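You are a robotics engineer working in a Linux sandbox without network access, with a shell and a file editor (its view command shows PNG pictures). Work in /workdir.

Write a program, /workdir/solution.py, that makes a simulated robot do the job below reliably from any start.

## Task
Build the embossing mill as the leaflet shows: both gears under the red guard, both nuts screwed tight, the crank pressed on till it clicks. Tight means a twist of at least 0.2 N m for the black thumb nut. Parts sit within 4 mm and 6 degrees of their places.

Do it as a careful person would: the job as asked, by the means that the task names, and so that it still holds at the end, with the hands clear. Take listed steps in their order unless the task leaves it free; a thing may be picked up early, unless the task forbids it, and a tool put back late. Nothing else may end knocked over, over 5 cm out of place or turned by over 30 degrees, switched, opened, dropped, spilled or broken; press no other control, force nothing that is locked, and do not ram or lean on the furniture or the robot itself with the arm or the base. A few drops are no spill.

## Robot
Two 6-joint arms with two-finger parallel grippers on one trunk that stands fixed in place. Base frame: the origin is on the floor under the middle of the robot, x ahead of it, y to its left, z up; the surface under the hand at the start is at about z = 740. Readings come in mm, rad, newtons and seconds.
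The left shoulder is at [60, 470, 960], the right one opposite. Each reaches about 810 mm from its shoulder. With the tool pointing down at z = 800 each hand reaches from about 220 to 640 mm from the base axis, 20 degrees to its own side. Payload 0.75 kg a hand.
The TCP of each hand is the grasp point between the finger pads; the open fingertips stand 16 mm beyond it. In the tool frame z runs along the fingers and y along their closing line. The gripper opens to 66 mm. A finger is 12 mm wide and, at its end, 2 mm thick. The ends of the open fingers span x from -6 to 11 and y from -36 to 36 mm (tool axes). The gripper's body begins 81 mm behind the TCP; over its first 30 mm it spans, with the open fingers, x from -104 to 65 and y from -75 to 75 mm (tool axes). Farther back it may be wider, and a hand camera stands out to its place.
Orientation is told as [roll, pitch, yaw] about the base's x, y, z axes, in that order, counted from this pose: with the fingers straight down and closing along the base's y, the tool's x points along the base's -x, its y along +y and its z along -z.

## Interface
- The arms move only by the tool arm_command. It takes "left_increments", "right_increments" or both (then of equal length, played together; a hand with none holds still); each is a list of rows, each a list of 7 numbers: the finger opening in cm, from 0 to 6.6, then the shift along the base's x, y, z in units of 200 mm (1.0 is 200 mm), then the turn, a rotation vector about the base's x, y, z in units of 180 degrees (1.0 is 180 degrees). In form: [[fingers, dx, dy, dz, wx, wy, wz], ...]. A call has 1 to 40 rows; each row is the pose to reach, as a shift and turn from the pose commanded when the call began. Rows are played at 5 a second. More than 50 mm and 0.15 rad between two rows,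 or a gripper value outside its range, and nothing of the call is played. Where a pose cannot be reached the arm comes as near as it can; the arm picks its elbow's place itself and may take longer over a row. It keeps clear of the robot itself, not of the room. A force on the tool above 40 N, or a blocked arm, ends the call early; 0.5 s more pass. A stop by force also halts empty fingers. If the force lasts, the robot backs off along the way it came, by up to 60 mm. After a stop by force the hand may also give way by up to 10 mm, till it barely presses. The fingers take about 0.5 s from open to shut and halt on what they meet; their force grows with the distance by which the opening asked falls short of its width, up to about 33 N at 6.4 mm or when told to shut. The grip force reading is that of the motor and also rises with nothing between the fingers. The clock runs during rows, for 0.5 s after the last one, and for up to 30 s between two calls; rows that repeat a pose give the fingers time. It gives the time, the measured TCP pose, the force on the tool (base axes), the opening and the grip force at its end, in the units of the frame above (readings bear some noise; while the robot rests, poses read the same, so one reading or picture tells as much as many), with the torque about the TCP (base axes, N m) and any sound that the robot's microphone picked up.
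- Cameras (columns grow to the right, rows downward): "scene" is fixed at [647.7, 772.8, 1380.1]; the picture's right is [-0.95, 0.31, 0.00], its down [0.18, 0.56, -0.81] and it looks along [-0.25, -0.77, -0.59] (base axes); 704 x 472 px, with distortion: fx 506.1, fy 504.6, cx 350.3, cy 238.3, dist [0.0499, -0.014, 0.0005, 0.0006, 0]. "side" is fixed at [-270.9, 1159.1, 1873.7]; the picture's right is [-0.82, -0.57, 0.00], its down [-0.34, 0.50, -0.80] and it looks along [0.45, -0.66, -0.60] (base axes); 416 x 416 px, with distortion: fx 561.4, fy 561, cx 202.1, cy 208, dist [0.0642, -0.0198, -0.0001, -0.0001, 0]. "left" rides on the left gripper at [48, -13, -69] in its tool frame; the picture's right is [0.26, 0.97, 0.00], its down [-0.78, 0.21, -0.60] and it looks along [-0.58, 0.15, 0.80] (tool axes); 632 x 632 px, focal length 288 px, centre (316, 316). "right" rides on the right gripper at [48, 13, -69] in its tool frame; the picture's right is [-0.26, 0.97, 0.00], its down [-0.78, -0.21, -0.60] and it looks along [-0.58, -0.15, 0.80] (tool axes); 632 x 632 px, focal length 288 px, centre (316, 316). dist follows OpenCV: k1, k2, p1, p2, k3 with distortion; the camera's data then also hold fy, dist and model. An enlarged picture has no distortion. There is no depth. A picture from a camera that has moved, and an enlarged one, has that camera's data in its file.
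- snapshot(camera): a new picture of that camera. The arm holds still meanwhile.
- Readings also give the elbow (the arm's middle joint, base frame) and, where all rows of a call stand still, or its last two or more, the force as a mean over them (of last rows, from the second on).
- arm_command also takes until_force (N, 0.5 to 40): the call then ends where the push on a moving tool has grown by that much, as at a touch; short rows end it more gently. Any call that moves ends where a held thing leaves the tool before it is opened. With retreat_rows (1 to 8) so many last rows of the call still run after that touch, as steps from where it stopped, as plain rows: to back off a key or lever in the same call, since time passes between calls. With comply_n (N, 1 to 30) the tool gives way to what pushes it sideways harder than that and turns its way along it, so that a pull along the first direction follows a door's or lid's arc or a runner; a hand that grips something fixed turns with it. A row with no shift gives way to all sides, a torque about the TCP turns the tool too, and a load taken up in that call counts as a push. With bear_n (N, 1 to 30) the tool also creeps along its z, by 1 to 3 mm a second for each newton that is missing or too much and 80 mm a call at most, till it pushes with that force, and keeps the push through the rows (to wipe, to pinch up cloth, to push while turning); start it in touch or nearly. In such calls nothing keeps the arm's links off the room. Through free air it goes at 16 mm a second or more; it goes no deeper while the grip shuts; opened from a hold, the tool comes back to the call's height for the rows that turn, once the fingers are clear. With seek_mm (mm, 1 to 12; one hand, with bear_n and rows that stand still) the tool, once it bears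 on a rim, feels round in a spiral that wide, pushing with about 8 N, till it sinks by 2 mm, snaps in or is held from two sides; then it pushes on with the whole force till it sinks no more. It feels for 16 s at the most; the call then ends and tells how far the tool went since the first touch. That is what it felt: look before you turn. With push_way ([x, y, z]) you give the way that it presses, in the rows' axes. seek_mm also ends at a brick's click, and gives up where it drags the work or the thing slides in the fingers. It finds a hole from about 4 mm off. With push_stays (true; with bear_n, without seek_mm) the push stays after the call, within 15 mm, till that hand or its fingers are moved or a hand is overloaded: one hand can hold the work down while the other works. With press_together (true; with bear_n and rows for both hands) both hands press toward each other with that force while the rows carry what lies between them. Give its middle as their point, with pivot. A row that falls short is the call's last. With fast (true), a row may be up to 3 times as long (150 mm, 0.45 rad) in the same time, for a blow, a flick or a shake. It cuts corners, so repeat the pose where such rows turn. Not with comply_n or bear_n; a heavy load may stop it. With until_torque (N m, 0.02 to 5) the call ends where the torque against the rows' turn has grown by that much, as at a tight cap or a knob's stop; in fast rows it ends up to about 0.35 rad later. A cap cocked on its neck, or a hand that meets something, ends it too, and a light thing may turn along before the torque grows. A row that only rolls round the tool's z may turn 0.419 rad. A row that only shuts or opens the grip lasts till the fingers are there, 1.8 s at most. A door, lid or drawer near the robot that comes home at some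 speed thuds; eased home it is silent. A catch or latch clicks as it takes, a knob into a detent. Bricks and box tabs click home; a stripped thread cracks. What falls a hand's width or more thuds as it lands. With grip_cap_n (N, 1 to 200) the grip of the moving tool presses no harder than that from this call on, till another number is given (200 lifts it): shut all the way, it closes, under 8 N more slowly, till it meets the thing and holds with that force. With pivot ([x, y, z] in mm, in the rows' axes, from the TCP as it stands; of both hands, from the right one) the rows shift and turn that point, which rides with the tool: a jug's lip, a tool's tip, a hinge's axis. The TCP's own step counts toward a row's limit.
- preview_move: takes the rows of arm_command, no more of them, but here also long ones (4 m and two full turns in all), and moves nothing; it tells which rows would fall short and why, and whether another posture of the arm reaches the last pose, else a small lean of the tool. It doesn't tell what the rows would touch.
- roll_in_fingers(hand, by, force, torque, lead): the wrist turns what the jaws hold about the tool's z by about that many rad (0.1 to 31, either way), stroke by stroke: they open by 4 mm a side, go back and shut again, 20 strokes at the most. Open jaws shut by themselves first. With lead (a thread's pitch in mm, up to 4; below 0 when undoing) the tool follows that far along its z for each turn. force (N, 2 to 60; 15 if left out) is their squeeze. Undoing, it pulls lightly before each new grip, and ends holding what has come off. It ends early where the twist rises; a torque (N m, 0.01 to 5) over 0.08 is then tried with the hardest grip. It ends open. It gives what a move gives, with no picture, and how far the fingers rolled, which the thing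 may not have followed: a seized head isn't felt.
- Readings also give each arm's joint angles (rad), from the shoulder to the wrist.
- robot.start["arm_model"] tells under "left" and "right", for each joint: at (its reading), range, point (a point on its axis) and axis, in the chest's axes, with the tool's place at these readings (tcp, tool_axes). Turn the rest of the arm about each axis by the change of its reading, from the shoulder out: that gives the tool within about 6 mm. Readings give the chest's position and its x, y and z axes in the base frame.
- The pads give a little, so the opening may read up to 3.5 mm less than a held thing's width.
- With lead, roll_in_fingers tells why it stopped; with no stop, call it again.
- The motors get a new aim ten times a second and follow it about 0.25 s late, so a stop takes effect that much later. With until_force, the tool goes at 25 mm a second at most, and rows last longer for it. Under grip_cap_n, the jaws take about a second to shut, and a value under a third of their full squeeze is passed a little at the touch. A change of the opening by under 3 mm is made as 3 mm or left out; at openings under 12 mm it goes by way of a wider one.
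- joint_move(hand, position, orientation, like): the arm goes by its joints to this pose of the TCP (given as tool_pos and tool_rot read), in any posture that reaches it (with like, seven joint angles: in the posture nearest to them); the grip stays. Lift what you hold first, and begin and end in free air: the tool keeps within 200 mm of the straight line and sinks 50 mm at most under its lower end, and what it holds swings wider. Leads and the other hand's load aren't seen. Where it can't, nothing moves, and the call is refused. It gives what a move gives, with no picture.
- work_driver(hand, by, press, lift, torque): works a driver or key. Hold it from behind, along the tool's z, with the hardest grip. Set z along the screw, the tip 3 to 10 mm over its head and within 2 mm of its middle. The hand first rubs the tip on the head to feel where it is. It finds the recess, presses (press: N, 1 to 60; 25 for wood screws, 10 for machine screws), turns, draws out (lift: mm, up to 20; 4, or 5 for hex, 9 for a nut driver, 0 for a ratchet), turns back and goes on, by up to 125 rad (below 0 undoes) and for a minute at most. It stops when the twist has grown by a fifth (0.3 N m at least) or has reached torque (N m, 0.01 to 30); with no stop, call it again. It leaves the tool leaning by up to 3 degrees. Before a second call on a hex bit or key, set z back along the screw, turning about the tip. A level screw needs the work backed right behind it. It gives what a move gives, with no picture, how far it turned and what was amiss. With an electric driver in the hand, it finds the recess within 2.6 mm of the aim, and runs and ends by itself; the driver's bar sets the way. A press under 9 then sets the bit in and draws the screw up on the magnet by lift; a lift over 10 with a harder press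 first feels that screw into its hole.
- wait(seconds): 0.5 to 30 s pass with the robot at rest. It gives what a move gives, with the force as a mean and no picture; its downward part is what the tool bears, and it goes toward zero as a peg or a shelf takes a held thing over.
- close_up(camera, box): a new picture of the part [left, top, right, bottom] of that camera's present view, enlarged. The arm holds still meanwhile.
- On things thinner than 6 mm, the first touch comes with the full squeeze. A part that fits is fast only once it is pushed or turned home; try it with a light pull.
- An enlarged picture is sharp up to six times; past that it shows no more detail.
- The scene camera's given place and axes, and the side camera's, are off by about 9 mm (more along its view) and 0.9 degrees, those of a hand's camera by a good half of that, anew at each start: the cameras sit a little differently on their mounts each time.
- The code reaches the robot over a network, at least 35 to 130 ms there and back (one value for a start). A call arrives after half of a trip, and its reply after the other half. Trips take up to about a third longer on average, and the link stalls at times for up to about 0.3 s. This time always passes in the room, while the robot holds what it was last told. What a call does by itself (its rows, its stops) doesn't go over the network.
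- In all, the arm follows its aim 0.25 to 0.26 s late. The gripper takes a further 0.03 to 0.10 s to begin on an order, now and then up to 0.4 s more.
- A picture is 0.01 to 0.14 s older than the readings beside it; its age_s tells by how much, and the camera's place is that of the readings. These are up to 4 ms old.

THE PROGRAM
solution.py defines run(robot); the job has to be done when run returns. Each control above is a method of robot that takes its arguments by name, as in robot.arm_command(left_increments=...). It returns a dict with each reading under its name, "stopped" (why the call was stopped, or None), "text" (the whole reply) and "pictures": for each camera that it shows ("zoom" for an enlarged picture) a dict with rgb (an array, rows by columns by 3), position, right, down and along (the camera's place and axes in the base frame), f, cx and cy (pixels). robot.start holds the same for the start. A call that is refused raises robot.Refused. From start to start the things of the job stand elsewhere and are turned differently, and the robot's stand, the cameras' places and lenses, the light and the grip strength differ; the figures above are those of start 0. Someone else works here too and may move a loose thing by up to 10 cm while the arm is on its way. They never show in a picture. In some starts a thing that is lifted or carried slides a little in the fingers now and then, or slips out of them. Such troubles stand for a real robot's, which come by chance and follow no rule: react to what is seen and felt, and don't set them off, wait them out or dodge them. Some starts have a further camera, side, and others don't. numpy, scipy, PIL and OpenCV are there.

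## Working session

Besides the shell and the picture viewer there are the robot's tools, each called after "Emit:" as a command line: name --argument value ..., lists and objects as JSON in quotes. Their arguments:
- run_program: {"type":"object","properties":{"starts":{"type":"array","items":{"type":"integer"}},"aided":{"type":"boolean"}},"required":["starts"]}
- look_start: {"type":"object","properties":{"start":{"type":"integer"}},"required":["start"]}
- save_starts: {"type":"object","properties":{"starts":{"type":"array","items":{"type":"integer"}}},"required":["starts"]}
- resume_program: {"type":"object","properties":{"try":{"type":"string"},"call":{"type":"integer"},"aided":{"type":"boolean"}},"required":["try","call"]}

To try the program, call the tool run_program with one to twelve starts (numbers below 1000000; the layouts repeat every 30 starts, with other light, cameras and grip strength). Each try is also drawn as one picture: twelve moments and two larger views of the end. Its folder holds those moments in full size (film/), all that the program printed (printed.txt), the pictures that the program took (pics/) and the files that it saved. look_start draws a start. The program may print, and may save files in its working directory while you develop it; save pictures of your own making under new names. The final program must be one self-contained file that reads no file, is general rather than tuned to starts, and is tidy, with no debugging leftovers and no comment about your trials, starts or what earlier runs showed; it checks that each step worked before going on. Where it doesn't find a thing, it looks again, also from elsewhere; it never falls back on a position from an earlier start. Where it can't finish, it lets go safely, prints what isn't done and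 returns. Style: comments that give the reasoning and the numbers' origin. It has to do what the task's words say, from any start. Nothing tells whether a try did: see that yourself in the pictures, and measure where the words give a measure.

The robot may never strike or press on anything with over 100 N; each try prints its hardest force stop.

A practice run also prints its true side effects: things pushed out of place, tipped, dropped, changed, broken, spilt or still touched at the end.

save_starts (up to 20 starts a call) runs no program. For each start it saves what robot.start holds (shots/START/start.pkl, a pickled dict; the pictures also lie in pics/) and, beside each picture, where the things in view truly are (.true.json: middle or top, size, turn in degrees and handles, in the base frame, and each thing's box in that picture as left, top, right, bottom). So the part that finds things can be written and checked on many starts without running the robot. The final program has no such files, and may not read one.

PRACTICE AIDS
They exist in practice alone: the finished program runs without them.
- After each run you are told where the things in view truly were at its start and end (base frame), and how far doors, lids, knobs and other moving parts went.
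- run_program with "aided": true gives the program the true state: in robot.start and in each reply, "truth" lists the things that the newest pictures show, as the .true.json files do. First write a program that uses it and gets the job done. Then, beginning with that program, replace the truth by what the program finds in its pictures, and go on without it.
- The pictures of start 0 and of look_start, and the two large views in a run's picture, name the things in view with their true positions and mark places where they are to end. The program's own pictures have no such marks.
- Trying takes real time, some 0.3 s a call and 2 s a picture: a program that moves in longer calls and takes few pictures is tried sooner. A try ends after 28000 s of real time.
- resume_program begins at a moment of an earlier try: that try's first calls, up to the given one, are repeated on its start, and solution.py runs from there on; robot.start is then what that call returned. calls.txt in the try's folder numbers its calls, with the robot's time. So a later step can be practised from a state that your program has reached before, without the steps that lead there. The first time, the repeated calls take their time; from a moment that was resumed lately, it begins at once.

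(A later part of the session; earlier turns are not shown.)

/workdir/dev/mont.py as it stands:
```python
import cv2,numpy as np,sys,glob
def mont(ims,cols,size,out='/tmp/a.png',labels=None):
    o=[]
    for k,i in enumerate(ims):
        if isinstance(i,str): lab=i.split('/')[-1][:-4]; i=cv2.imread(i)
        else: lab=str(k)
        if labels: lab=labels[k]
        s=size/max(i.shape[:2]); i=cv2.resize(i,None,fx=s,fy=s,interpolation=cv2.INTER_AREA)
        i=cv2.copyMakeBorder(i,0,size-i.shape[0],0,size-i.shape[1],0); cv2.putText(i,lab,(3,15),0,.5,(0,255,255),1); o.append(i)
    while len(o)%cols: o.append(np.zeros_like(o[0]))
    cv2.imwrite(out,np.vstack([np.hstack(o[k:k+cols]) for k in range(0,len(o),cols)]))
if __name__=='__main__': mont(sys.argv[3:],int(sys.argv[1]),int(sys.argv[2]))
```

```bash
cd /workdir && cat src/o_job.py
```

```text
# ----------------------------------------------------------------------------------------
# The job: look round, slide the base into reach, then follow the leaflet step by step.
# ----------------------------------------------------------------------------------------

# For the left hand, mirrored for the right: x, y, z, the lean outward and the turn. Between
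# them they show each point of that side of the table twice, clear of the fingers.
LOOKOUTS = ((300, 140, 1040, 0.5, 1.6), (480, 220, 1100, 0.5, 1.6), (480, 380, 1100, 0.0, -1.2), (300, 300, 1100, 0.0, -0.4))
# What is kept free round the mill, in its frame: room for the hands, and more at the crank's end.
WORK_SPACE = Shape([box((-110, 150), (-100, 100), (0, 8))], (), 20.0)


class Job(Hands):
    def __init__(self, robot):
        super().__init__(robot)
        self.seats = leaflet()
        self.base.lost = True
        self.workplace = None
        self.pulls = 0
        self.clues = []             # where parts were lost
        self.shaken = False         # a setback has left the busy hand wherever it was

    def keep_free(self):
        """The work space, and the straight way to it for as long as the base stands elsewhere."""
        here = self.calibration.place
        on_the_way = [here + np.r_[self.workplace[:2] - here[:2], 0] * t for t in np.linspace(0, 1, 5)]
        return ([Thing(WORK_SPACE, self.calibration.base(self.workplace))]
                + [Thing(self.base.shape, self.calibration.base(place)) for place in on_the_way])

    # --- finding things ---

    def lookouts(self, arms):
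        """Takes the cameras over the whole table, and yields the arm at each stop."""
        for arm in arms:
            for x, y, z, lean, turn in LOOKOUTS:
                x, y = np.add((x, -arm.sign * y), self.chance.uniform(-10, 10, 2))
                heading = np.arctan2(y - arm.shoulder[1], x - arm.shoulder[0])
                arm.opening = FULL_GAP
                self.travel(arm, pose((x, y, z), rot_z(heading) @ rot_y(-lean) @ rot_z(-arm.sign * turn - heading) @ DOWN))
                yield arm

    def find_base(self):
        known = self.base in self.things
        nearby = self.tour(self.base.centre(), 280, 2 * known)
        for arm in itertools.chain(nearby, self.lookouts(self.arms)):
            if known and self.see_base(arm, 0.5):
                break
            middle = TopView(whole_view(arm)).base_middle(self.loose_parts())
            if middle is not None:
                self.calibration.restart(middle)
                self.place_mill()
                if self.see_base(arm, 0.5):
                    break
        else:
            raise Setback('the base is not to be seen')
        self.base.lost = False
        self.things = self.others(self.base) + [self.base]

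    def calibrate(self):
        """Three different views of the base bring each arm's error from 20 mm down to about 2."""
        for arm in sorted(self.arms, key=lambda arm: arm is not self.busy):
            if sum(self.see_base(arm) for _ in self.tour(self.base.centre(), 270, 3, [arm])) < 2:
                self.base.lost = True
                raise Setback('the base is not where it was')
        return True

    def missing(self):
        names = [thing.kind.name for thing in self.things if thing.kind]
        wanted = [seat.kind.name for seat in self.seats]
        return {name: wanted.count(name) - names.count(name) for name in wanted}

    def search(self):
        """Looks for the parts whose place isn't known: where they were lost, all over the table,
        and then closely at whatever is still in doubt."""
        survey = Survey(self.things, self.missing())
        clues, self.clues = self.clues, []
        stops = [self.tour(np.r_[clue[:2], MAT_Z], 260, 3) for clue in clues]
        stops.append(self.lookouts(sorted(self.arms, key=lambda arm: arm is not self.busy)))
        stops.append(arm for point in itertools.islice(iter(survey.puzzle, None), 5) for arm in self.tour(np.array(point), 230, 2))
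        for arm in itertools.chain(*stops):
            survey.add(whole_view(arm))
            if len(survey.tops) > 1:
                survey.identify()
            note('SURVEY', len(survey.spots), len(survey.findings), [kind.name for kind in survey.open_kinds()], survey=survey)
            if not survey.open_kinds():
                break
        note('FOUND', *[f'\n      {f.kind.name} {f.centre()} up {f.T[2, :3] * 10} {np.array(f.scores) * 100}' for f in survey.result()])
        self.things += [Thing(found.shape, found.T, found.kind, found.cov + spread(1.5, 0.5)) for found in survey.result()]
        return survey

    def look_round(self):
        survey = self.search()
        fixtures = survey.fixtures(self.things)
        self.things += fixtures
        self.workplace = choose_workplace(fixtures, self.loose_parts())
        note('FIXTURES', *[f.corners()[:4, :2].ravel() for f in fixtures], self.workplace)
        return True

    # --- setbacks ---

    def free_hand(self):
        """After a setback: puts down what is still held, and takes the hand out of the way."""
        arm = self.busy
        if arm:
            arm.resistance = np.zeros(3)
            arm.rest()
        if arm and arm.held and arm.gap > EMPTY_GAP:
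            self.set_aside(arm, self.keep_free())
        elif arm:
            if arm.held:
                self.clues.append(apply(arm.tool(), (0, 0, TIP_Z)))
                self.things, arm.held = self.others(arm.held), None
            if arm.opening == 0:
                arm.grip(min(arm.gap + 12, FULL_GAP))
            if arm.tool()[2, 3] < TABLE_Z + 170:
                self.withdraw(arm)
        self.shaken = False

    def take_stock(self):
        if self.shaken:
            self.free_hand()
        if self.base.lost:
            self.find_base()
        for thing in [thing for thing in self.things if thing.lost]:
            self.clues.append(thing.centre())
            self.things.remove(thing)
        if self.clues:
            self.search()

    def persist(self, action, tries):
        """Repeats an action till it tells that it is done, putting things right after each setback."""
        reason = 'it takes too many moves'
        for _ in range(tries):
            try:
                self.take_stock()
                if action():
                    return
            except (Setback, self.robot.Refused) as setback:
                note('SETBACK', setback, trace=True)
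                reason, self.shaken = str(setback), True
        raise Setback(reason)

    # --- sliding the base ---

    def clear_away(self, parts):
        """Takes the first of these parts that can be moved to a free spot. False if none can."""
        for part in parts:
            step = plan(self.arms, part, None, self.base.T, self.things, self.keep_free())
            if step:
                note('CLEAR', part.kind.name, step.cost, step.arm.name, step.goal[:3, 3])
                self.pick(step.arm, part, step.grip)
                self.put_down(step.arm, step.goal)
                return True
        return False

    def slide_base(self):
        """One pull, or one part out of the way. True once the base stands well enough."""
        crowd = self.neighbours(Thing(self.base.shape, self.calibration.base(self.workplace)), ELBOW_ROOM)
        if self.clear_away(crowd + [other for part in crowd for other in self.neighbours(part, 40)]):
            return False
        left = misplacement(self.calibration.place, self.workplace)
        note('PLACE', self.calibration.place * (1, 1, 1 / DEG), left)
        if left < 35 + 3 * self.pulls:
            return True
        series = plan_pulls(self.calibration.place, self.workplace, self.arms, Ground(self.others(self.base)), self.stalled)
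        note('SERIES', series[:1])
        if not series or series[0][0] > 45:
            if self.clear_away([part for area in self.keep_free()[1:] for part in self.neighbours(area, 35)]):
                return False
        self.pulls += 1
        if not any(self.pull(pin, step, count) for _, pin, step, count in series):
            raise Setback('the base cannot be pulled into reach')
        return False

    # --- the leaflet's steps ---

    def choose_step(self, seat, parts):
        """(step, part): the cheapest next move toward filling a seat, which may be to clear away
        a part that is in the fingers' way or, failing all else, a shove."""
        def offer(step, part, more=0.0):
            options.extend([(step.cost + more, step, part)] if step else [])

        def cheapest():
            return min((cost for cost, _, _ in options), default=np.inf)

        options, keep_free = [], self.keep_free()
        for part in parts:
            offer(plan(self.arms, part, seat, self.base.T, self.things, keep_free), part)
        for part in parts if cheapest() > 2 * REGRIP + 1 else ():
            hindrances = self.hindrances(part)
            for other in dict.fromkeys(hindrances + self.neighbours(part, 50)):
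                first = plan(self.arms, other, None, self.base.T, self.things, keep_free)
                then = first and plan(self.arms, part, seat, self.base.T, self.others(other), keep_free)
                offer(first, other, 1 + then.cost if then else 12 if other in hindrances else 80)
        for part in parts if cheapest() > 20 else ():
            offer(plan_shove(self.arms, part, self.things), part)
            unhindered = plan_shove(self.arms, part, self.fixed_things())
            for other in self.loose_parts():
                if unhindered and other is not part and unhindered.meets(part, other):
                    offer(plan(self.arms, other, None, self.base.T, self.things, keep_free), other, unhindered.cost - 1)
        if not options:
            for part in parts:
                part.lost = True
            raise Setback('no grip reaches the part')
        return min(options, key=lambda option: option[0])[1:]

    def sits(self, arm, seat, thing):
        """Whether a part is in its seat, by one picture; None if it doesn't show there."""
        goal, way = self.base.T @ thing.fitted, self.base.T[:3, :3] @ seat.way
        thing.T, thing.cov = goal, spread(0.5, 1)
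        thing.cov[:3, :3] += np.outer(way, way) * (2 + seat.early / 2) ** 2
        swings = seat.kind.name == 'crank'      # round the roller, and a little on it
        thing.cov[3:, 3:] += np.outer(way, way) * (15 * DEG * swings) ** 2
        if self.see(arm, thing, 4) is None:
            return None
        seen = inv(self.base.T) @ thing.T
        off = seen[:3, 3] - seat.T[:3, 3]
        along = np.clip(off @ seat.way, *seat.run)
        note('SITS', off, seat.kind.angle(seat.T, seen) / DEG)
        # Three quarters of the 4 mm and 6 degrees that are allowed; the rest is for measuring.
        if norm(off - along * seat.way) > 3 or seat.kind.angle(seat.T, seen) > (4.5 + 4 * swings) * DEG:
            return False
        thing.fitted = pose(seat.T[:3, 3] + along * seat.way, seen[:3, :3] if swings else thing.fitted[:3, :3])
        return True

    def check_seat(self, seat):
        """Looks, from elsewhere too if need be, whether a part sits. If not, it is loose again."""
        thing, seen = seat.thing, []
        for arm in itertools.chain([self.busy], self.tour(thing.centre(), 190, 3)):
            self.check_base(arm)
            verdict = self.sits(arm, seat, thing)
            if verdict:
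                return self.place_mill()
            seen += [] if verdict is None else [thing.T]
            if len(seen) == 2:
                break
        seat.thing, seat.done, thing.fitted, thing.lost = None, False, None, not seen
        thing.T = seen[-1] if seen else thing.T
        raise Setback('it does not sit in its place')

    def fit(self, arm, seat, goal):
        thing = arm.held
        for each in self.arms:
            each.clicks = 0
        fitting = Fitting(self, arm, seat, goal)
        try:
            fitting.insert()
        except Setback as setback:
            note('FIT', setback)
            if arm.gap > EMPTY_GAP:     # if it has slipped out instead, it may have fallen into place
                fitting.back_out()
                raise
        seat.thing, thing.fitted = thing, goal
        if seat.kind.name == 'nut' and arm.gap > EMPTY_GAP:
            arm.held = None
            return self.screw(arm, seat, fitting.height, True)
        if any(seat.run):
            thing.fitted = shifted(seat.T, seat.way * np.clip(fitting.height, *seat.run))
        self.let_go(arm)
        self.withdraw(arm, 30 + seat.rise)
        self.place_mill()
        self.check_seat(seat)
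        seat.done = not any(seat.run)

    def screw(self, arm, seat, left, gripped):
        Screwing(self, arm, seat, left).screw(gripped)
        self.withdraw(arm)
        self.check_seat(seat)
        seat.done = True

    def fasten(self, seat):
        """For a part that is in place but not yet fast, or not yet checked."""
        if seat.kind.name == 'crank':
            press_crank(self, seat)
            seat.thing.fitted = pose(seat.T[:3, 3] - 5 * seat.way, seat.thing.fitted[:3, :3])
            self.park()
            next(self.tour(seat.thing.centre(), 190, 1), None)
        self.check_seat(seat)
        if seat.kind.name == 'nut':
            above = by_the_tips(seat.thing.centre() + 30 * UP, DOWN)
            arm = min(self.arms, key=lambda arm: strain(arm, above[None])[0])
            arm.opening = NUT_OPENING
            self.travel(arm, above)
            self.check_base(arm)
            arm.settle(shifted(above, -30 * UP), 2.5)
            self.screw(arm, seat, seat.thing.fitted[2, 3] - seat.T[2, 3], False)
        seat.done = True

    def bring(self, seat, parts):
        """One move toward having one of these parts in the seat."""
        step, part = self.choose_step(seat, parts)
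        note('PLAN', part.kind.name, step.cost, step.arm.name, getattr(step, 'final', 'SHOVE'), part.centre(), step.goal[:3, 3])
        if isinstance(step, Shove):
            return self.shove(part, step)
        self.pick(step.arm, part, step.grip)
        return self.fit(step.arm, seat, step.goal) if step.final else self.put_down(step.arm, step.goal)

    def fill(self, seat):
        """One move toward having this step of the leaflet done. True once it is."""
        parts = [part for part in self.loose_parts() if part.kind is seat.kind]
        if seat.thing:
            self.fasten(seat)
        elif misplacement(self.calibration.place, self.workplace) > 100 + 3 * self.pulls:
            self.slide_base()
        elif parts:
            self.bring(seat, parts)
        else:
            self.search()
            raise Setback('the part was not found')
        return seat.done

    def inspect(self):
        """A last look at the outer parts, which later steps may have knocked."""
        unseen = [seat for seat in self.seats if seat.kind.name in ('plate', 'nut', 'guard', 'table', 'crank')]
        for arm in self.tour(self.base.centre(), 230, 3):
            self.check_base(arm)
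            unseen = [seat for seat in unseen if not self.sits(arm, seat, seat.thing)]
            self.place_mill()
            if not unseen:
                break
        for seat in unseen:
            seat.done = False
        return True

    def build(self):
        for arm in self.arms:
            find_mount(arm, View(arm, self.robot.start['pictures'][arm.name]))
            if arm.tool()[1, 3] > SHELF[1] - 50:        # up and back first, to pass the shelf
                arm.swing([raised(arm.q, 0.3)])
            arm.jump(self.parking(arm))
        self.persist(self.calibrate, 4)
        self.persist(self.look_round, 3)
        checkpoint(self, 'surveyed')
        self.persist(self.slide_base, 40)
        checkpoint(self, 'dragged')
        self.assemble()

    def assemble(self):
        for inspected in (False, True):
            for seat in self.seats:
                if not seat.done:
                    self.persist(lambda: self.fill(seat), 14)
                    checkpoint(self, seat.kind.name)
            if not inspected:
                self.persist(self.inspect, 3)

    def leave(self):
        """Lets go of what is still held, and takes the hands clear."""
        for _ in range(3):
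            try:
                if self.shaken:
                    self.free_hand()
                return self.park()
            except (Setback, self.robot.Refused):
                self.shaken = True


def run(robot):
    job = Job(robot)
    try:
        job.build()
        print('The embossing mill is built.')
    except (Setback, robot.Refused) as setback:
        undone = ', '.join(seat.kind.name for seat in job.seats if not seat.done)
        print(f'Stopped, because {setback}. Not done: {undone}.')
    finally:
        job.leave()
```

```bash
cd /workdir && for s in 153 154 161 162 169; do echo "== $s"; grep -E "PLAN|pressed|shoved|SETBACK|GAVEUP|NOPLAN|gap |EXC|CLEAR|see guard" runs/034_start$s/log.txt | cut -c1-170 | head -48; done
```

```text
== 153
97 PLAN guard 2.82 left SHOVE [669.1  81.3 747.0] [558.0  89.8 749.8] 
99 see guard 0.93 216 [-2.6 -3.4  0.9] [-0.4  0.3 -0.3] [661.8 127.2 748.0] #8
103 pressed [-0.6 -0.2  1.4] [-14.6   5.2   4.6] 
104 shoved [-3.2 -5.1  0.9] [-1.3  1.0  3.3] [-86.6 -50.0   0.0] hoped [605.9  77.3 749.6] 70.31 
107 see guard 0.06 202 [-5.1 10.2 -4.1] [ 2.2  2.8 18.8] [550.1  96.6 746.9] #9
109 see guard 0.05 176 [ -4.0 -21.0   9.9] [-1.5 -2.4  1.3] [551.1  65.4 760.9] #10
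109 SETBACK it is not where it was  @one>bring>shove>find_again
118 PLAN guard 5.52 left False [578.2  24.4 748.3] [328.9 244.3 749.4] 
122 see guard 0.84 191 [-0.2 -0.7  0.2] [-0.2 -0.3 -0.1] [571.0  72.7 748.7] #11
124 see guard 0.86 198 [-0.1  0.1  0.0] [-0.1 -0.0 -0.0] [570.8  72.8 748.7] #12
126 gap 49.2 50.0 
136 see guard 0.88 191 [ 2.2 -0.9 -1.3] [0.4 0.5 0.0] [332.7 241.6 748.8] #15
136 PLAN table 2.97 left False [684.0 270.6 771.0] [400.0 450.0 740.0] 
143 gap 57.1 58.0 
== 154
90 PLAN table 2.13 left False [577.5 240.8 771.2] [290.0 200.0 740.0] 
96 gap 57.1 58.0 
105 PLAN table 5.13 left False [728.2 294.0 754.9] [316.3 339.1 751.1] 
108 see guard 0.9 72 [-1.4 -1.3  0.9] [-0.1  0.1 -0.1] [662.4 176.5 752.8] #14
112 gap 13.2 13.5 
121 PLAN guard 14.93 left SHOVE [682.9 221.6 753.0] [748.4 194.6 753.5] 
123 see guard 0.96 150 [0.1 0.3 0.1] [-0.1 -0.0  0.0] [662.5 176.9 752.8] #19
127 pressed [0.3 0.1 1.7] [ 1.5 -1.3  3.4] 
128 SETBACK row 24 steps farther than a row can; nothing moved  @one>bring>shove>follow>play>g>call>_answer
131 PLAN guard 14.94 left SHOVE [683.0 221.9 752.9] [748.5 194.9 753.5] 
133 see guard 0.95 149 [-8.3  0.7 -0.2] [ 0.1 -0.0 -5.8] [654.2 177.6 752.7] #20
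137 pressed [0.7 0.3 1.1] [ 0.9 -0.5  3.0] 
138 SETBACK row 24 steps farther than a row can; nothing moved  @one>bring>shove>follow>play>g>call>_answer
141 PLAN guard 10.34 left SHOVE [679.2 220.3 752.8] [687.1 263.3 753.5] 
143 see guard 0.96 143 [-6.3  1.6  0.3] [-0.0  0.0  1.2] [647.9 179.1 753.0] #21
147 pressed [ 0.0 -0.4  1.7] [-4.1  1.1  5.0] 
148 shoved [-0.5 12.7 -8.3] [-3.6  0.5 -0.3] [50.0 86.6  0.0] hoped [736.6 263.6 753.7] -60.48 
151 see guard 0.22 207 [ -5.9 -10.6  -0.9] [  6.2   8.9 -27.2] [673.9 254.7 752.9] #22
153 see guard 0.21 176 [-6.7 -6.4 -2.6] [  3.8   3.3 -30.2] [673.2 258.9 751.2] #23
153 SETBACK it is not where it was  @one>bring>shove>find_again
161 PLAN guard 17.61 left SHOVE [683.3 222.7 753.3] [696.4 262.2 753.5] 
163 see guard 0.94 152 [ 0.1  0.0 -0.4] [-0.1 -0.0 -0.1] [661.2 178.5 752.7] #24
167 pressed [ 0.5 -0.2  3.0] [-9.5  4.0  5.1] 
168 shoved [ 1.5 10.9 -4.7] [ 8.5 -2.3 -0.1] [50.0 86.6  0.0] hoped [744.8 272.5 753.7] -51.29 
171 see guard 0.3 182 [-9.6 -8.2 -4.3] [  0.4 -16.3 -22.3] [687.0 254.1 748.7] #25
173 see guard 0.2 176 [-18.7  -9.7 -10.5] [ -7.9   2.6 -21.3] [677.9 252.6 742.6] #26
173 SETBACK it is not where it was  @one>bring>shove>find_again
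181 PLAN guard 4.78 left SHOVE [710.9 263.2 748.8] [679.5 307.7 749.4] 
183 see guard 0.95 176 [ 0.3 -0.3  0.1] [ 0.0 -0.0 -0.0] [702.1 214.3 748.9] #27
187 pressed [ 0.3 -0.7  1.8] [ 4.6 -2.2  4.3] 
188 shoved [3.1 8.2 1.6] [ 3.0 -1.3  3.9] [  0.0 100.0   0.0] hoped [728.9 310.8 749.4] -75.91 
191 see guard 0.3 148 [-20.8  -1.7  -4.4] [ -0.5  -4.2 -13.5] [659.0 305.8 745.2] #28
193 see guard 0.2 216 [-11.1   4.4  -4.3] [-1.0 -6.3 -3.1] [668.6 311.8 745.3] #29
193 SETBACK it is not where it was  @one>bring>shove>find_again
201 PLAN guard 1.43 left SHOVE [714.3 372.0 749.4] [683.8 416.1 749.5] 
203 see guard 0.95 176 [ 0.3 -0.2 -0.4] [ 0.3 -0.1  0.0] [706.3 323.1 749.0] #30
207 pressed [0.4 0.9 1.2] [-10.7   2.2   4.4] 
208 shoved [1.8 7.3 1.2] [11.1 -2.0  2.7] [  0.0 100.0   0.0] hoped [733.1 420.3 749.5] -75.31 
211 see guard 0.23 220 [ 0.3 -7.9  0.4] [ -2.4   1.9 -14.8] [684.4 408.1 749.8] #31
213 see guard 0.12 220 [-13.6   1.2  -4.9] [-1.4  7.9 -6.6] [670.5 417.2 744.4] #32
213 SETBACK it is not where it was  @one>bring>shove>find_again
224 PLAN guard 0.6 left SHOVE [715.5 478.9 750.4] [656.6 413.8 750.4] 
226 see guard 0.91 218 [ 0.1 -0.1 -0.2] [ 0.0  0.4 -0.0] [707.1 430.0 750.2] #33
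230 pressed [-0.9  0.2 -0.5] [-7.3  1.2  3.7] 
231 shoved [-0.9 -3.1  0.3] [4.3 1.2 3.0] [-52.0 -30.0   0.0] hoped [695.9 443.9 750.4] -42.65 
234 see guard 0.06 220 [-5.7 10.0  5.8] [ 7.5 -7.1 -3.6] [651.0 423.8 755.9] #34
236 see guard 0.02 217 [-1.6 -5.1 -0.2] [-5.1  6.2  6.1] [655.1 408.7 749.9] #35
236 SETBACK it is not where it was  @one>bring>shove>find_again
== 161
77 PLAN nut 2.0 left False [530.9 240.7 759.1] [300.0 250.0 747.0] 
85 gap 24.6 25.6 
94 PLAN table 2.41 left False [602.4 244.4 777.0] [310.0 370.0 740.0] 
101 gap 43.4 44.0 
110 PLAN guard 4.57 left SHOVE [708.6 232.3 747.0] [613.4 205.8 752.0] 
112 see guard 0.82 255 [-1.9  0.4  1.3] [-0.3  0.2 -0.2] [704.2 183.2 748.3] #19
116 pressed [-1.4  2.0 -4.7] [12.0 -4.4 -2.9] 
117 shoved [-6.3 -1.6 -8.5] [-1.5  0.1  1.2] [-100.0    0.0    0.0] hoped [662.4 212.8 752.0] -78.81 
120 see guard 0.17 310 [11.8 -2.7  3.8] [ 13.9   2.7 -14.4] [623.4 203.5 756.8] #20
122 see guard 0.11 334 [  5.5 -23.8  19.0] [ -6.1  -1.5 -11.6] [617.2 182.4 772.0] #21
122 SETBACK it is not where it was  @one>bring>shove>find_again
133 PLAN guard 9.03 left SHOVE [712.1 222.5 747.6] [674.0 252.2 749.6] 
135 see guard 0.86 289 [1.0 0.1 0.5] [-0.4  0.3 -0.2] [695.2 176.5 748.0] #22
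140 pressed [-0.5  0.1 -2.7] [-2.8  1.0  2.9] 
141 shoved [ 2.9 11.3 -7.5] [ 6.7 -2.7 -1.5] [ 0.0 80.0  0.0] hoped [723.4 255.2 749.7] -65.14 
144 see guard 0.13 315 [ 21.7 -14.7  10.0] [-13.1 -12.0  -2.3] [696.9 237.6 759.7] #23
146 see guard 0.09 320 [ 0.5 11.2  0.8] [ 5.7 -8.5 -7.6] [675.7 263.4 750.6] #24
146 SETBACK it is not where it was  @one>bring>shove>find_again
154 PLAN guard 9.03 left SHOVE [703.8 294.7 747.9] [769.2 303.7 749.9] 
156 see guard 0.85 261 [ 0.3  0.1 -0.1] [-0.4 -0.1 -0.3] [699.9 245.5 748.0] #25
160 pressed [-0.8  0.2 -0.7] [2.0 0.3 2.2] 
161 shoved [-0.6  9.4 -3.8] [-21.6   7.5   4.2] [69.3 40.0  0.0] hoped [730.0 333.9 749.7] 57.53 
164 see guard 0.09 188 [-12.6   2.0  -8.5] [-2.4  1.2  5.5] [757.2 305.7 740.9] #26
166 see guard 0.13 327 [20.4  0.7 10.9] [ 3.8 -0.8 -8.8] [790.2 304.5 760.3] #27
166 SETBACK it is not where it was  @one>bring>shove>find_again
174 PLAN spacer 2.03 left False [574.5 343.1 758.7] [460.0 450.0 755.5] 
178 SETBACK it is not where it was  @one>bring>pick>check_place
189 PLAN spacer 2.03 left False [515.2 345.7 761.8] [460.0 450.0 755.5] 
195 gap 19.8 20.8 
204 PLAN table 2.52 left False [677.1 372.8 771.8] [380.0 450.0 740.0] 
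204 SETBACK there is no clear way  @one>bring>pick>approach>travel>route
206 PLAN table 2.5 left False [677.1 372.8 771.8] [360.0 300.0 740.0] 
212 gap 57.3 58.0 
221 PLAN guard 4.68 left SHOVE [766.3 340.5 747.5] [689.4 368.9 750.3] 
223 see guard 0.87 332 [-1.9  1.2 -0.5] [0.3 0.3 0.2] [761.3 292.4 747.3] #40
227 pressed [-0.6 -0.3  0.0] [-6.1  2.4  3.8] 
228 shoved [-0.7  5.1 -0.5] [ 4.5 -2.3  1.0] [-50.0  86.6   0.0] hoped [738.8 371.9 750.0] -83.13 
231 see guard 0.15 334 [-5.7 -4.9  0.5] [ 1.1  4.1 -8.8] [681.6 365.3 750.5] #41
233 see guard 0.15 370 [-1.7 24.6 13.8] [ 9.5 -4.9 -8.1] [685.6 394.7 763.8] #42
233 SETBACK it is not where it was  @one>bring>shove>find_again
241 PLAN guard -1.24 left SHOVE [711.9 434.1 747.8] [642.5 444.7 749.6] 
243 see guard 0.85 333 [ 1.9 -0.8  0.3] [-0.5 -0.3 -0.2] [708.9 384.0 748.2] #43
247 pressed [-4.7  1.8 -8.1] [-21.5   2.6   1.6] 
248 shoved [ -6.3   4.6 -15.1] [ 4.9  0.1 -2.3] [-69.3  40.0   0.0] hoped [689.2 461.2 749.5] -64.7 
251 see guard 0.08 369 [-6.0  6.0 -4.0] [ -4.3  15.6 -23.3] [638.6 449.8 745.5] #44
253 see guard 0.05 370 [13.6 -0.7  5.9] [ 5.2  3.5 -5.3] [658.2 443.1 755.4] #45
253 SETBACK it is not where it was  @one>bring>shove>find_again
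== 162
92 SETBACK no grip reaches the part  @one>bring>choose_step
126 SETBACK no grip reaches the part  @one>bring>choose_step
142 SETBACK no grip reaches the part  @one>bring>choose_step
154 SETBACK no grip reaches the part  @one>bring>choose_step
170 SETBACK no grip reaches the part  @one>bring>choose_step
181 SETBACK no grip reaches the part  @one>bring>choose_step
203 SETBACK no grip reaches the part  @one>bring>choose_step
226 SETBACK no grip reaches the part  @one>bring>choose_step
243 SETBACK no grip reaches the part  @one>bring>choose_step
254 SETBACK no grip reaches the part  @one>bring>choose_step
266 SETBACK no grip reaches the part  @one>bring>choose_step
283 SETBACK no grip reaches the part  @one>bring>choose_step
283 GAVEUP table no grip reaches the part 
== 169
139 PLAN table 5.67 left False [649.6  91.8 774.2] [460.0 450.0 740.0] 
146 gap 57.4 58.0 
156 SETBACK no grip reaches the part  @one>bring>choose_step
181 PLAN nut 4.21 left False [680.6 256.0 750.9] [330.0 380.0 752.7] 
187 gap 24.5 25.6 
196 SETBACK no grip reaches the part  @one>bring>choose_step
221 SETBACK no grip reaches the part  @one>bring>choose_step
246 SETBACK no grip reaches the part  @one>bring>choose_step
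261 SETBACK no grip reaches the part  @one>bring>choose_step
284 SETBACK no grip reaches the part  @one>bring>choose_step
309 SETBACK no grip reaches the part  @one>bring>choose_step
320 SETBACK no grip reaches the part  @one>bring>choose_step
336 SETBACK no grip reaches the part  @one>bring>choose_step
365 SETBACK no grip reaches the part  @one>bring>choose_step
365 GAVEUP table no grip reaches the part 
376 PLAN spacer 4.93 [569.4  34.5 756.1] 
385 gap 28.8 30.0 
```

```bash
cd /workdir && cat src/i_planning.py && sed -n 1,186p src/g_kinds.py | grep -n -A42 "def table\|'table'" | head -120
```

```text
# ----------------------------------------------------------------------------------------
# Choosing grips. A part goes straight to its seat if one grip serves at both ends; if not, it
# is put down on the way, nearer or turned over, and gripped anew. Costs are in units of risk,
# weighed by judgement: one more grip counts 2.
# ----------------------------------------------------------------------------------------

REGRIP = 2.0
BACK_OFF = 30.0         # the last stretch before a grip is straight along the fingers
HAND_HULL = np.vstack([FINGERS[side].corners + Y * side * 20 for side in (1, -1)] + [PALM.corners])


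def strain(arm, tools):
    """The cost of working with the tool at these poses; infinite where it cannot."""
    costs = np.full(tools.shape[:-2], np.inf)
    steep = np.argwhere(-tools[..., 2, 2] > np.cos(58 * DEG))
    for first in range(0, len(steep), 4000):        # in lots, to spare memory
        index = tuple(steep[first:first + 4000].T)
        T = tools[index]
        q = np.nan_to_num(arm.solve(T))
        tilt = np.arccos(-T[:, 2, 2].clip(-1, 1))
        # Near full stretch the elbow (bent 1.15 rad at 540 mm, 0.45 at 600) hardly steers the hand.
        cost = 6 * (1.15 - q[:, 2]).clip(0, None) ** 2 + 1.2 * tilt ** 2 + 0.1 * q[:, 3] ** 2 + 0.01 * q[:, 5] ** 2
        # Far out and low down it is the shoulder's stop that limits the reach, so it is used in full.
        cost += 12 * (q[:, 1] - arm.high[1] + 0.12).clip(0, None)
        fine = (((q > arm.low + 0.1) & (q < arm.high - (0.1, 0.02, 0.1, 0.1, 0.1, 0.1))).all(1)
                & (q[:, 2] > 0.42) & (q[:, 2] < 2.6) & (q[:, 4] > 0.25) & (abs(q[:, 3]) < 1.7))
        hull = HAND_HULL @ np.swapaxes(T[fine, :3, :3], 1, 2) + T[fine, None, :3, 3]
        fine[fine] = furniture_clearance(hull).min(1, initial=FAR) > 0
        costs[index] = np.where(fine, cost, np.inf)
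    return costs


def backed(T, mm):
    return shifted(T, -mm * T[:3, 2])


def by_the_tips(point, R, tip_x=TIP_X):
    """The tool's pose that has the fingertips at this point."""
    return pose(point, R) @ pose((-tip_x, 0, -TIP_Z))


def lifted(T, d):
    T = T.copy()
    T[..., :3, 3] += d
    return T


def lifting(arm, tools):
    """The strain of taking a thing up, or putting it down, at these poses."""
    return np.maximum(strain(arm, tools), strain(arm, lifted(tools, UP * 40)))


def crowding(room):
    """The cost of passing things by so little; the hand's place is good to about 1.5 mm."""
    return np.inf if room < 0.5 else 0.12 * max(4.5 - room, 0) ** 2


def best_opening(T, width, things):
    """(cost, opening) for coming in to a grip: wide is surer, unless it is crowded."""
    options = []
    for spare, cost in ((14, 0.0), (7, 0.4)):
        gap = min(width + spare, FULL_GAP)
        room = hand_clearance(T, gap, things)
        for back in (12, BACK_OFF) if room > 0.5 else ():
            room = min(room, hand_clearance(shifted(T, -back * T[:3, 2]), gap, things))
        options.append((cost + crowding(room), gap))
        if options[0][0] < 0.4:
            break
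    return min(options)


def grounded(thing, things):
    """Its pose, lifted out of the mat or table into which the readings' errors may have sunk it."""
    corners = thing.corners()
    sunk = -clearance(corners, np.zeros(len(corners)), [other for other in things if not other.kind])
    return shifted(thing.T, UP * np.clip(sunk, 0, 5))


def pick_costs(arm, thing, things):
    kind = thing.kind
    tools = grounded(thing, things) @ kind.grips
    costs = lifting(arm, tools) + kind.costs
    costs[np.isinf(strain(arm, lifted(tools, -BACK_OFF * tools[:, :3, 2])))] = np.inf
    for g in np.flatnonzero(costs < np.inf):
        costs[g] += best_opening(tools[g], kind.widths[g], things)[0]
    for R in thing.failed:
        costs += 1.0 * np.exp(8 * ((tools[:, :3, :3] * R).sum((1, 2)) - 3))      # halved at 17 degrees from it
    return costs


def seat_costs(arm, seat, base, things):
    """For each grip the least cost of fitting the part, and the part's pose in the mill for it."""
    kind = seat.kind
    goals = np.array([seat.T @ pose(R=R) for R in kind.turns])
    out = base[:3, :3] @ seat.way
    tools = lifted((base @ goals)[:, None] @ kind.grips, out * seat.early)
    costs = 1.5 * np.maximum(strain(arm, tools), strain(arm, lifted(tools, base[:3, :3] @ seat.outset - out * seat.early)))
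    if kind.name == 'nut':
        costs[tools[..., 2, 2] > -0.999] = np.inf
        costs += 0.3 * (np.nan_to_num(arm.solve(tools))[..., 5] * arm.sign + 1).clip(0, None)     # room for a first stroke
    if seat.foot:
        # From outside, the camera sees down the part's side, and so where its foot is.
        sight = unit(apply_each(tools, arm.mount[:3, 3]) - (base @ seat.T)[:3, 3])
        costs += 3 * (0.45 - sight @ base[:3, :3] @ seat.outward).clip(0, None)
        leaned = [(base @ seat.leaning(side, height=5) @ goals)[:, None] @ kind.grips for side in seat.sides]
        costs += 0.3 * np.minimum(strain(arm, leaned[0]), strain(arm, leaned[1]))
    known = {}
    for s, g in np.argwhere(costs < np.inf):
        key = tuple(tools[s, g].round(2).ravel())
        if key not in known:
            known[key] = crowding(hand_clearance(tools[s, g], kind.widths[g] + 5, things) + 1)
        costs[s, g] += known[key] + kind.costs[g]
    return costs.min(0), goals[costs.argmin(0)]


def lying_places(kind, spots):
    return [kind.resting(down, k * np.pi / 8, (*spot, TABLE_Z)) for spot in spots for down in kind.stands for k in range(16)]


def free_spots(arms, things, radius):
    """Bare places on the table for a part: a few for each arm, and one that both can reach."""
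    ground = Ground(things)
    grid = np.stack(np.meshgrid(np.arange(270, 560, 10.0), np.arange(-450, 451, 10.0)), -1).reshape(-1, 2)
    room = ground.room(grid)
    grid, room = grid[room > radius + 12], room[room > radius + 12]
    reach = [np.linalg.norm(grid - arm.shoulder[:2], axis=1) for arm in arms]
    spots = []
    for miss, count in [(abs(r - 400) / 4, 4) for r in reach] + [(np.maximum(*reach), 1)]:
        merit = np.minimum(room, 110) - miss
        for _ in range(count if len(grid) else 0):
            spots.append(grid[merit.argmax()])
            merit = np.where(np.linalg.norm(grid - spots[-1], axis=1) < 70, -np.inf, merit)
    return spots


class Step:
    """Which arm takes the part by which grip, and the pose to bring it to."""

    def __init__(self, cost, arm, grip, goal, final):
        self.cost, self.arm, self.grip, self.goal, self.final = cost, arm, grip, goal, final


def plan(arms, thing, seat, base, things, keep_free=()):
    """The first step of the cheapest way to its seat (without one: to a free spot), or None."""
    kind, others = thing.kind, [other for other in things if other is not thing]
    picks = np.array([pick_costs(arm, thing, others) for arm in arms])
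    best = None
    if seat:
        ends, goals = map(np.array, zip(*[seat_costs(arm, seat, base, others) for arm in arms]))
        a, g = np.unravel_index((picks + ends).argmin(), picks.shape)
        best = Step(picks[a, g] + ends[a, g], arms[a], g, goals[a, g], True)
    places = lying_places(kind, free_spots(arms, others + list(keep_free), kind.shape.radius))
    if places and not (best and best.cost < REGRIP + 0.5):
        lots = np.reshape(places, (-1, 16, 1, 4, 4))
        stages = np.array([np.vstack([lifting(arm, lot @ kind.grips) for lot in lots]) for arm in arms]) + kind.costs
        checked = np.zeros(stages.shape, bool)
        for _ in range(300):
            # Backward from the seat: the cost of all that is left once the part lies at each place.
            left, chains = ends if seat else np.zeros_like(picks), []
            for _ in range(3 if seat else 1):
                onward = stages + left[:, None]
                lying = onward.min((0, 2)) + REGRIP
                chains.append((onward, stages + lying[:, None]))
                left = chains[-1][1].min(1)
            totals = np.array([picks + down.min(1) for _, down in chains])
            k, a, g = np.unravel_index(totals.argmin(), totals.shape)
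            if not totals[k, a, g] < (best.cost if best else np.inf):
                break
            step = Step(totals[k, a, g], arms[a], g, places[chains[k][1][a, :, g].argmin()], False)
            used = []
            for onward, down in chains[k::-1]:
                p = down[a, :, g].argmin()
                used.append((a, p, g))
                a, g = np.unravel_index(onward[:, p].argmin(), picks.shape)
                used.append((a, p, g))
            # Room for the hand takes long to work out, so only the grips of this series get it.
            hoped = step.cost
            for a, p, g in {index for index in used if not checked[index]}:
                extra = best_opening(places[p] @ kind.grips[g], kind.widths[g], others)[0]
                checked[a, p, g] = True
                stages[a, p, g] += extra
                step.cost += extra
            best = step if not best or step.cost < best.cost else best
            if best.cost < hoped + 0.4:
                break
    return best if best and best.cost < np.inf else None
116:    return Kind('table', 1.0, grips, spins(UP, 2), [-UP, *lying[:2], UP], [-UP, *lying])
117-
118-
119-def nut():
120-    """Its axis is kept on the tool's, so that the wrist can turn it."""
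121-    grips = [g for k in range(6) for g in pinches(rot_z(k * np.pi / 6) @ Y, UP * 0, 25.6, 2.5, low=True)]
122-    return Kind('nut', 0.2, grips, spins(UP, 12), [-UP, UP, X], [-UP, X])
123-
124-
125-KINDS = {kind.name: kind for kind in (
126-    Kind('base', 0.0, [g for x in (-POST_X, POST_X) for g in pinches(Y, np.array([x, 0, 42]), 47.8, 0.0)]
127-         + [g for x in (-POST_X, POST_X) for y in (-17.7, 17.7) for g in pinches(X, np.array([x, y, 30]), 13.4, 0.0, 0.3)],
128-         [np.eye(3)], [-UP], []),
129-    bearing('bronze', 0.5, (-3.0,), spins(UP, 2), [-UP, X, Y, UP]),
130-    bearing('spacer', 0.2, (5.5, -5.5), spins(UP, 2) + [rot_x(np.pi), rot_y(np.pi)], [-UP, X, Y]),
131-    bearing('white', 0.1, (2.0,), spins(UP, 2), [-UP, X, Y, UP]),
132-    roller('steel', 4.0, -6.0),
133-    roller('brass', 4.0, -4.0),
134-    Kind('plate', 1.0, [g for x in (0, -15, 15, -28, 28) for depth in (4.0, 2.0)
135-                        for g in pinches(Y, X * x, 50.0, depth, (x / 30) ** 2 + 0.2 * (4 - depth), low=depth < 4)],
136-         spins(UP, 2), [-UP], [-UP]),
137-    nut(), guard(), feed_table(),
138-    Kind('crank', 0.6, across(X, X * 7.0, 20.0, 6.0, 35, 12), spins(X, 24), [Y, -Y], [Y, -Y]),
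139-)}
140-
141-
142-class Seat:
143-    """A part's place in the mill. It goes in against `way`, and can first touch `rise` out,
144-    where it has to be lined up within `play`.
145-
146-    It is let go `early` where the fingers would otherwise meet the roller below. A part with a
147-    `foot` (half its size along x and y) stands in a socket, and is brought in from outside.
148-    A part that has to be made fast can sit anywhere within its `run` along that way.
149-    """
150-
151-    def __init__(self, kind, position, rise, play=1.0, way=UP, early=0.0, foot=None, run=(0, 0)):
152-        self.kind, self.T = KINDS[kind], pose(position)
153-        self.rise, self.play, self.way, self.early, self.foot, self.run = rise, play, way, early, foot, run
154-        self.outward = unit(np.multiply(position, (1, 1, 0))) * (foot is not None)
155-        self.outset = way * (rise + 25) + 30 * self.outward
156-        self.sides = [np.cross(UP, self.outward) * s for s in (1, -1)]
157-        self.thing, self.done = None, False
158-
--
184:            + [Seat('table', (0, y, SOCKET_FLOOR), DECK_Z - SOCKET_FLOOR, foot=(11.6, 6.75))
185-               for y in (49.95, -49.95)]
186-            + [Seat('crank', (61, 0, brass), 12.0, 0.6, way=X, run=(-8, 4))])
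```

```bash
cd /workdir && ls runs/034_start162/ runs/034_start162/fit | head -40; python3 dev/mont.py 2 700 runs/034_start162/pics/000_scene.png runs/034_start169/pics/000_scene.png runs/034_start161/fit/019.jpg runs/034_start154/fit/019.jpg
```

```text
runs/034_start162/:
calls.txt
ck_283.pkl
ck_299.pkl
ck_92.pkl
film
film.png
fit
log.txt
pics
printed.txt
solution.py
start.pkl
views.txt

runs/034_start162/fit:
001.jpg
002.jpg
003.jpg
004.jpg
005.jpg
006.jpg
007.jpg
008.jpg
```

View /tmp/a.png

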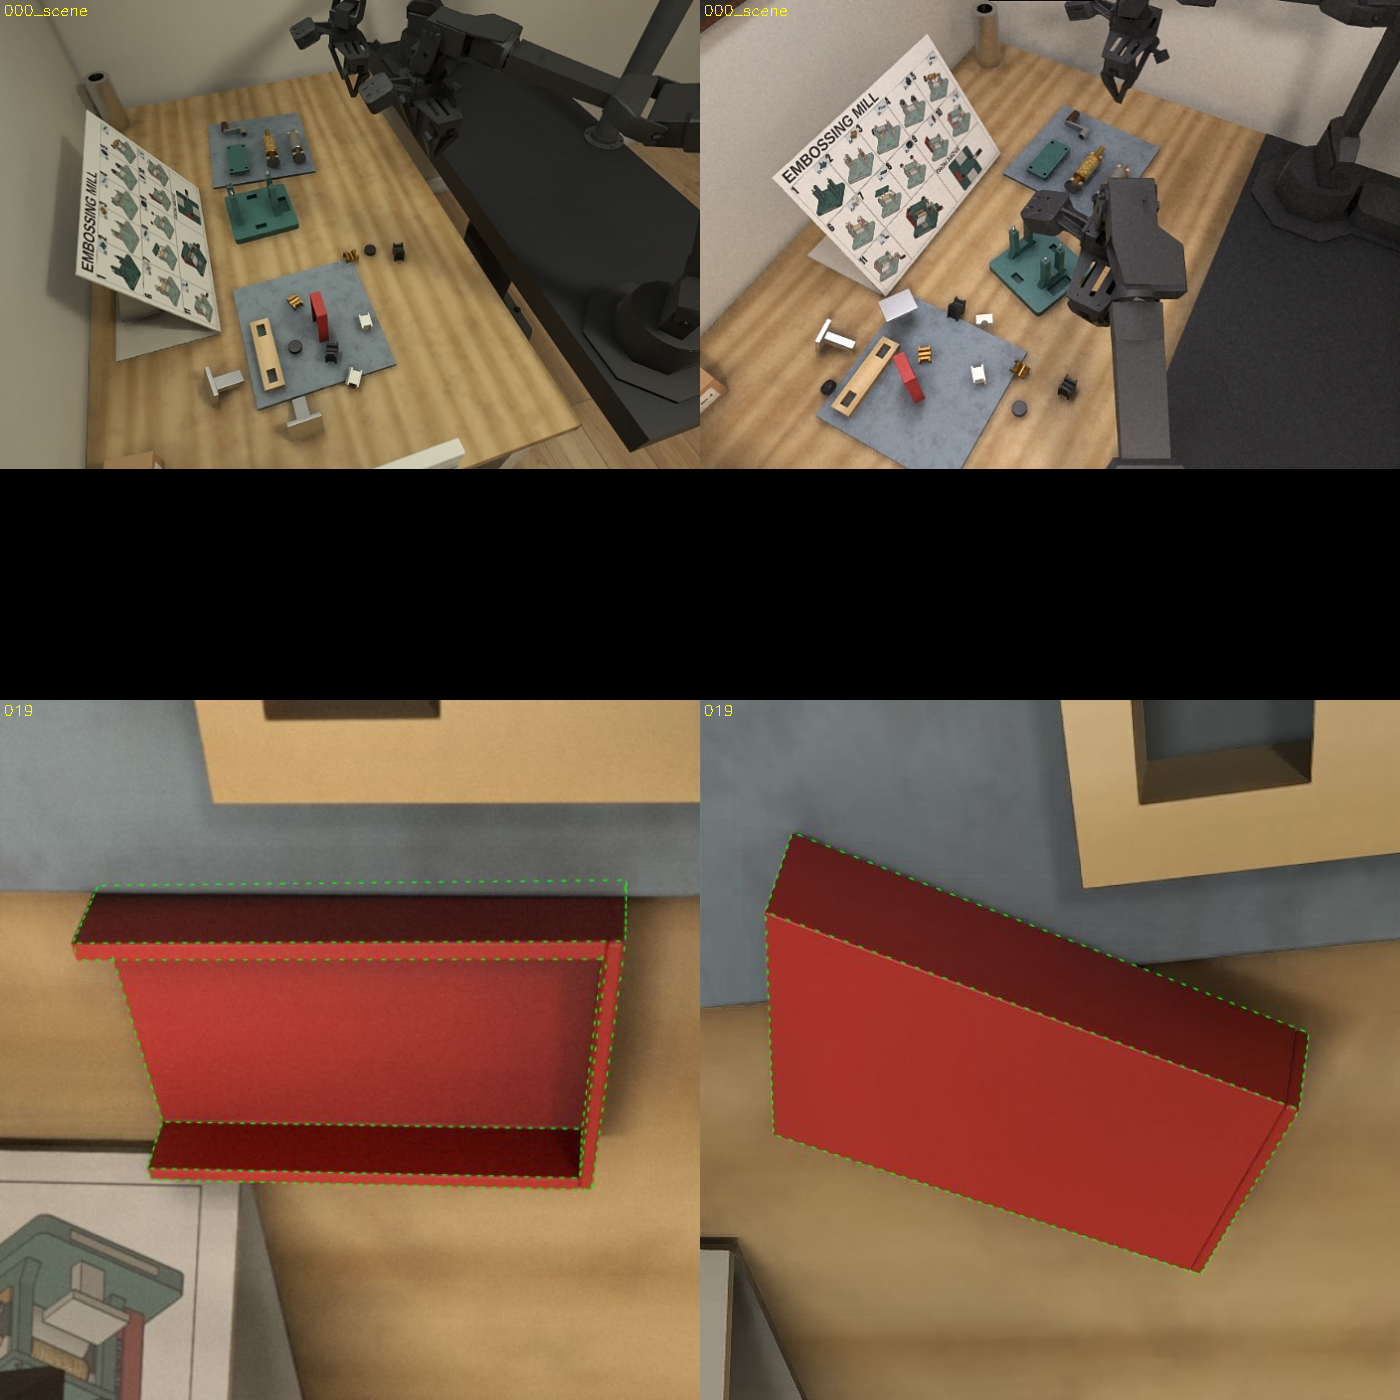

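```bash
cd /workdir && sed -n 1,118p src/g_kinds.py; grep -n -B1 -A8 "'table'\|'guard'" src/c_models.py | head -60
```

```text
# ----------------------------------------------------------------------------------------
# How each kind of part can be gripped, how it can lie, and where it belongs.
# ----------------------------------------------------------------------------------------

X, Y = np.eye(3)[:2]
FINGER_SKIN = {side: shape.skin for side, shape in FINGERS.items()}
PALM_SKIN = PALM.skin[np.unique(np.floor(PALM.skin / 11), axis=0, return_index=True)[1]]
# The room that each point of the hand is to keep: none at the tips, 6 mm from the palm on.
HAND_SLACK = (0.06 * (TIP_Z - np.vstack([FINGER_SKIN[1], FINGER_SKIN[-1], PALM_SKIN])[:, 2]) - 1).clip(0, 6)


def hand_points(gap):
    return np.vstack([FINGER_SKIN[1] + Y * gap / 2, FINGER_SKIN[-1] - Y * gap / 2, PALM_SKIN])


def pinches(line, point, width, depth, cost=0.0, low=False, tip_x=TIP_X, sides=32):
    """Grips that close along `line` on `point`, the tips `depth` beyond it, from every side.

    On a `low` part, slanting grips go less deep, for a corner of the tips then hangs lower.
    """
    first = unit(np.cross(line, Y if abs(line[1]) < 1e-6 else X if abs(line[0]) < 1e-6 else UP))
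    grips = []
    for k in range(sides):
        along = rot_exp(line * 2 * np.pi * k / sides) @ first
        tips = point + along * (depth - 5 * low * abs(np.sin(4 * np.pi * k / sides)))
        for y in (line, -line):
            R = np.c_[np.cross(y, along), y, along]
            grips.append((pose(tips - R @ (tip_x, 0, TIP_Z), R), width, cost))
    return grips


def across(axis, point, width, depth, lean, count):
    """Grips across a round body, leaning along its axis by `lean` degrees at the most."""
    lines = [rot_exp(axis * np.pi * k / count) @ Y for k in range(count)]
    return [grip for line in lines for grip in pinches(line, point, width, depth)
            if abs(grip[0][:3, 2] @ axis) <= np.sin(lean * DEG)]


def spins(axis, count):
    return [rot_exp(axis * 2 * np.pi * k / count) for k in range(count)]


def leaning(axis, side, degrees):
    """The way down in the frame of a part that has toppled about `axis`."""
    return rot_exp(axis * side * degrees * DEG) @ -UP


class Kind:
    """grips: tool poses in the part's frame; turns: those that leave it looking the same;
    rests: the ways down in which it can lie; stands: those in which it can be put down."""

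    def __init__(self, name, weight, grips, turns, rests, stands):
        self.name, self.shape, self.weight = name, SHAPES[name], weight
        self.turns, self.rests, self.stands = turns, rests, stands
        self.leans = (0, 18, 36) if self.shape.radius < 30 else (0, 12)
        # The scores of a fit that is believable, and of one that can be trusted by itself.
        # Shiny round parts show their edges less well than the others.
        self.least, self.clear = (0.35, 0.43) if name in ('steel', 'brass', 'crank') else (0.42, 0.55)
        grips = [(G, width, cost) for G, width, cost in grips
                 if self.shape.distance(apply(G, hand_points(width + 4))).min() > 0.8]
        self.grips = np.array([G for G, _, _ in grips])
        self.widths = np.array([width for _, width, _ in grips])
        self.costs = np.array([cost for _, _, cost in grips])

    def apart(self, A, B):
        """How far any corner moves from one pose to the other, turns that don't show left out."""
        corners = apply(A, self.shape.corners)
        return min(np.linalg.norm(apply(B @ pose(R=R), self.shape.corners) - corners, axis=1).max() for R in self.turns)

    def angle(self, A, B):
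        """The turn from one pose to the other; for a round part, that of its axis."""
        R = A[:3, :3].T @ B[:3, :3]
        if len(self.turns) > 4:
            axis = unit(rot_log(self.turns[1]))
            return np.arccos(np.clip(axis @ R @ axis, -1, 1))
        return min(norm(rot_log(R @ turn)) for turn in self.turns)

    def resting(self, down, heading=0.0, at=(0, 0, 0)):
        """Its pose when it lies on a level face at `at`, with the middle over that point."""
        other = X if abs(down[0]) < 0.7 else Y
        x = unit(other - down * (other @ down))
        R = rot_z(heading) @ np.array([x, np.cross(x, down), -down])
        offset = -R @ self.shape.middle
        offset[2] = (self.shape.corners @ down).max()
        return pose(offset + at, R)


def bearing(name, weight, heights, turns, rests):
    """Held by the flanges' faces for fitting; in other ways only to be fetched or turned over."""
    grips = [g for z in heights for g in pinches(X, UP * z, 20.8, 1.0, low=name == 'bronze')]
    grips += [g for z in heights[:1] for g in pinches(Y, UP * z, 30.0, 5.0, 0.5, low=True)]
    grips += [g for y in (-10, 10) for g in pinches(UP, Y * y, 2 * SHAPES[name].high[2], 3.0, 0.8, low=True)]
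    return Kind(name, weight, grips, turns, rests, rests)


def roller(name, weight, balance):
    return Kind(name, weight, across(X, X * balance, 30.0, 7.0, 35, 12), spins(X, 24), [-UP], [])


def guard():
    grips = [g for z, cost in ((88, 0.0), (78, 0.3)) for g in pinches(Y, np.array([-2.0, 0, z]), 50.0, 3.0, cost)]
    grips += [g for z, cost in ((52, 0.3), (30, 0.5), (12, 0.7)) for g in pinches(Y, np.array([-2.0, 0, z]), 50.0, 3.0, cost)]
    grips += [g for y in (-19, 19) for z in (60, 80) for g in pinches(X, np.array([0.0, y, z]), 18.8, 3.0, 0.5)]
    return Kind('guard', 0.4, grips, [np.eye(3)], [-UP, -X, X, Y, UP], [-UP, -X, X])


def feed_table():
    grips = [g for y, cost in ((0, 0.0), (-10, 0.1), (10, 0.1), (-16, 0.3), (16, 0.3))
             for g in pinches(X, np.array([0, y, 56.4]), 58.0, 4.5, cost)]
    grips += [g for x in (0, -12, 12) for g in pinches(Y, np.array([x, 0, 56.4]), 44.0, 4.5, 0.1)]
    grips += pinches(Y, UP * 35, 13.5, 3.0, 0.2) + pinches(X, UP * 35, 23.3, 3.0, 0.2)
    grips += [g for x, y in ((-21, 0), (21, 0), (0, -15), (0, 15), (-21, -14), (21, -14), (-21, 14), (21, 14))
              for g in pinches(UP, np.array([x, y, 56.4]), 7.2, 3.0, 0.4)]
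    # Toppled, it lies on an edge of its top and the end of its stem.
    lying = [leaning(axis, side, degrees) for side in (1, -1) for axis, degrees in ((X, 73.9), (Y, 71.8))]
    return Kind('table', 1.0, grips, spins(UP, 2), [-UP, *lying[:2], UP], [-UP, *lying])


60-                  cone(9, 9, 2, -7, -3.2)], [cone(3, 3, 2, -7, 3, sides=12)], 1.2),
61:    'guard': Shape([box((-9.4, 9.4), (-25, 25), (0, 99))], [box((-6.4, 9.4), (-22.1, 22.1), (0, 96.2))], 2.5),
62:    'table': Shape([box((-29, 29), (-22, 22), (52.8, 60)), box((-11.6, 11.6), (-6.75, 6.75), (0, 52.8))], (), 2.0),
63-    'crank': crank_shape(),
64-}
65-
66-TIP_Z, TIP_X = 16.5, 2.9        # the middle of the fingertips in the tool frame
67-FULL_GAP = 66.0
68-
69-
70-def finger_inside(z):
```

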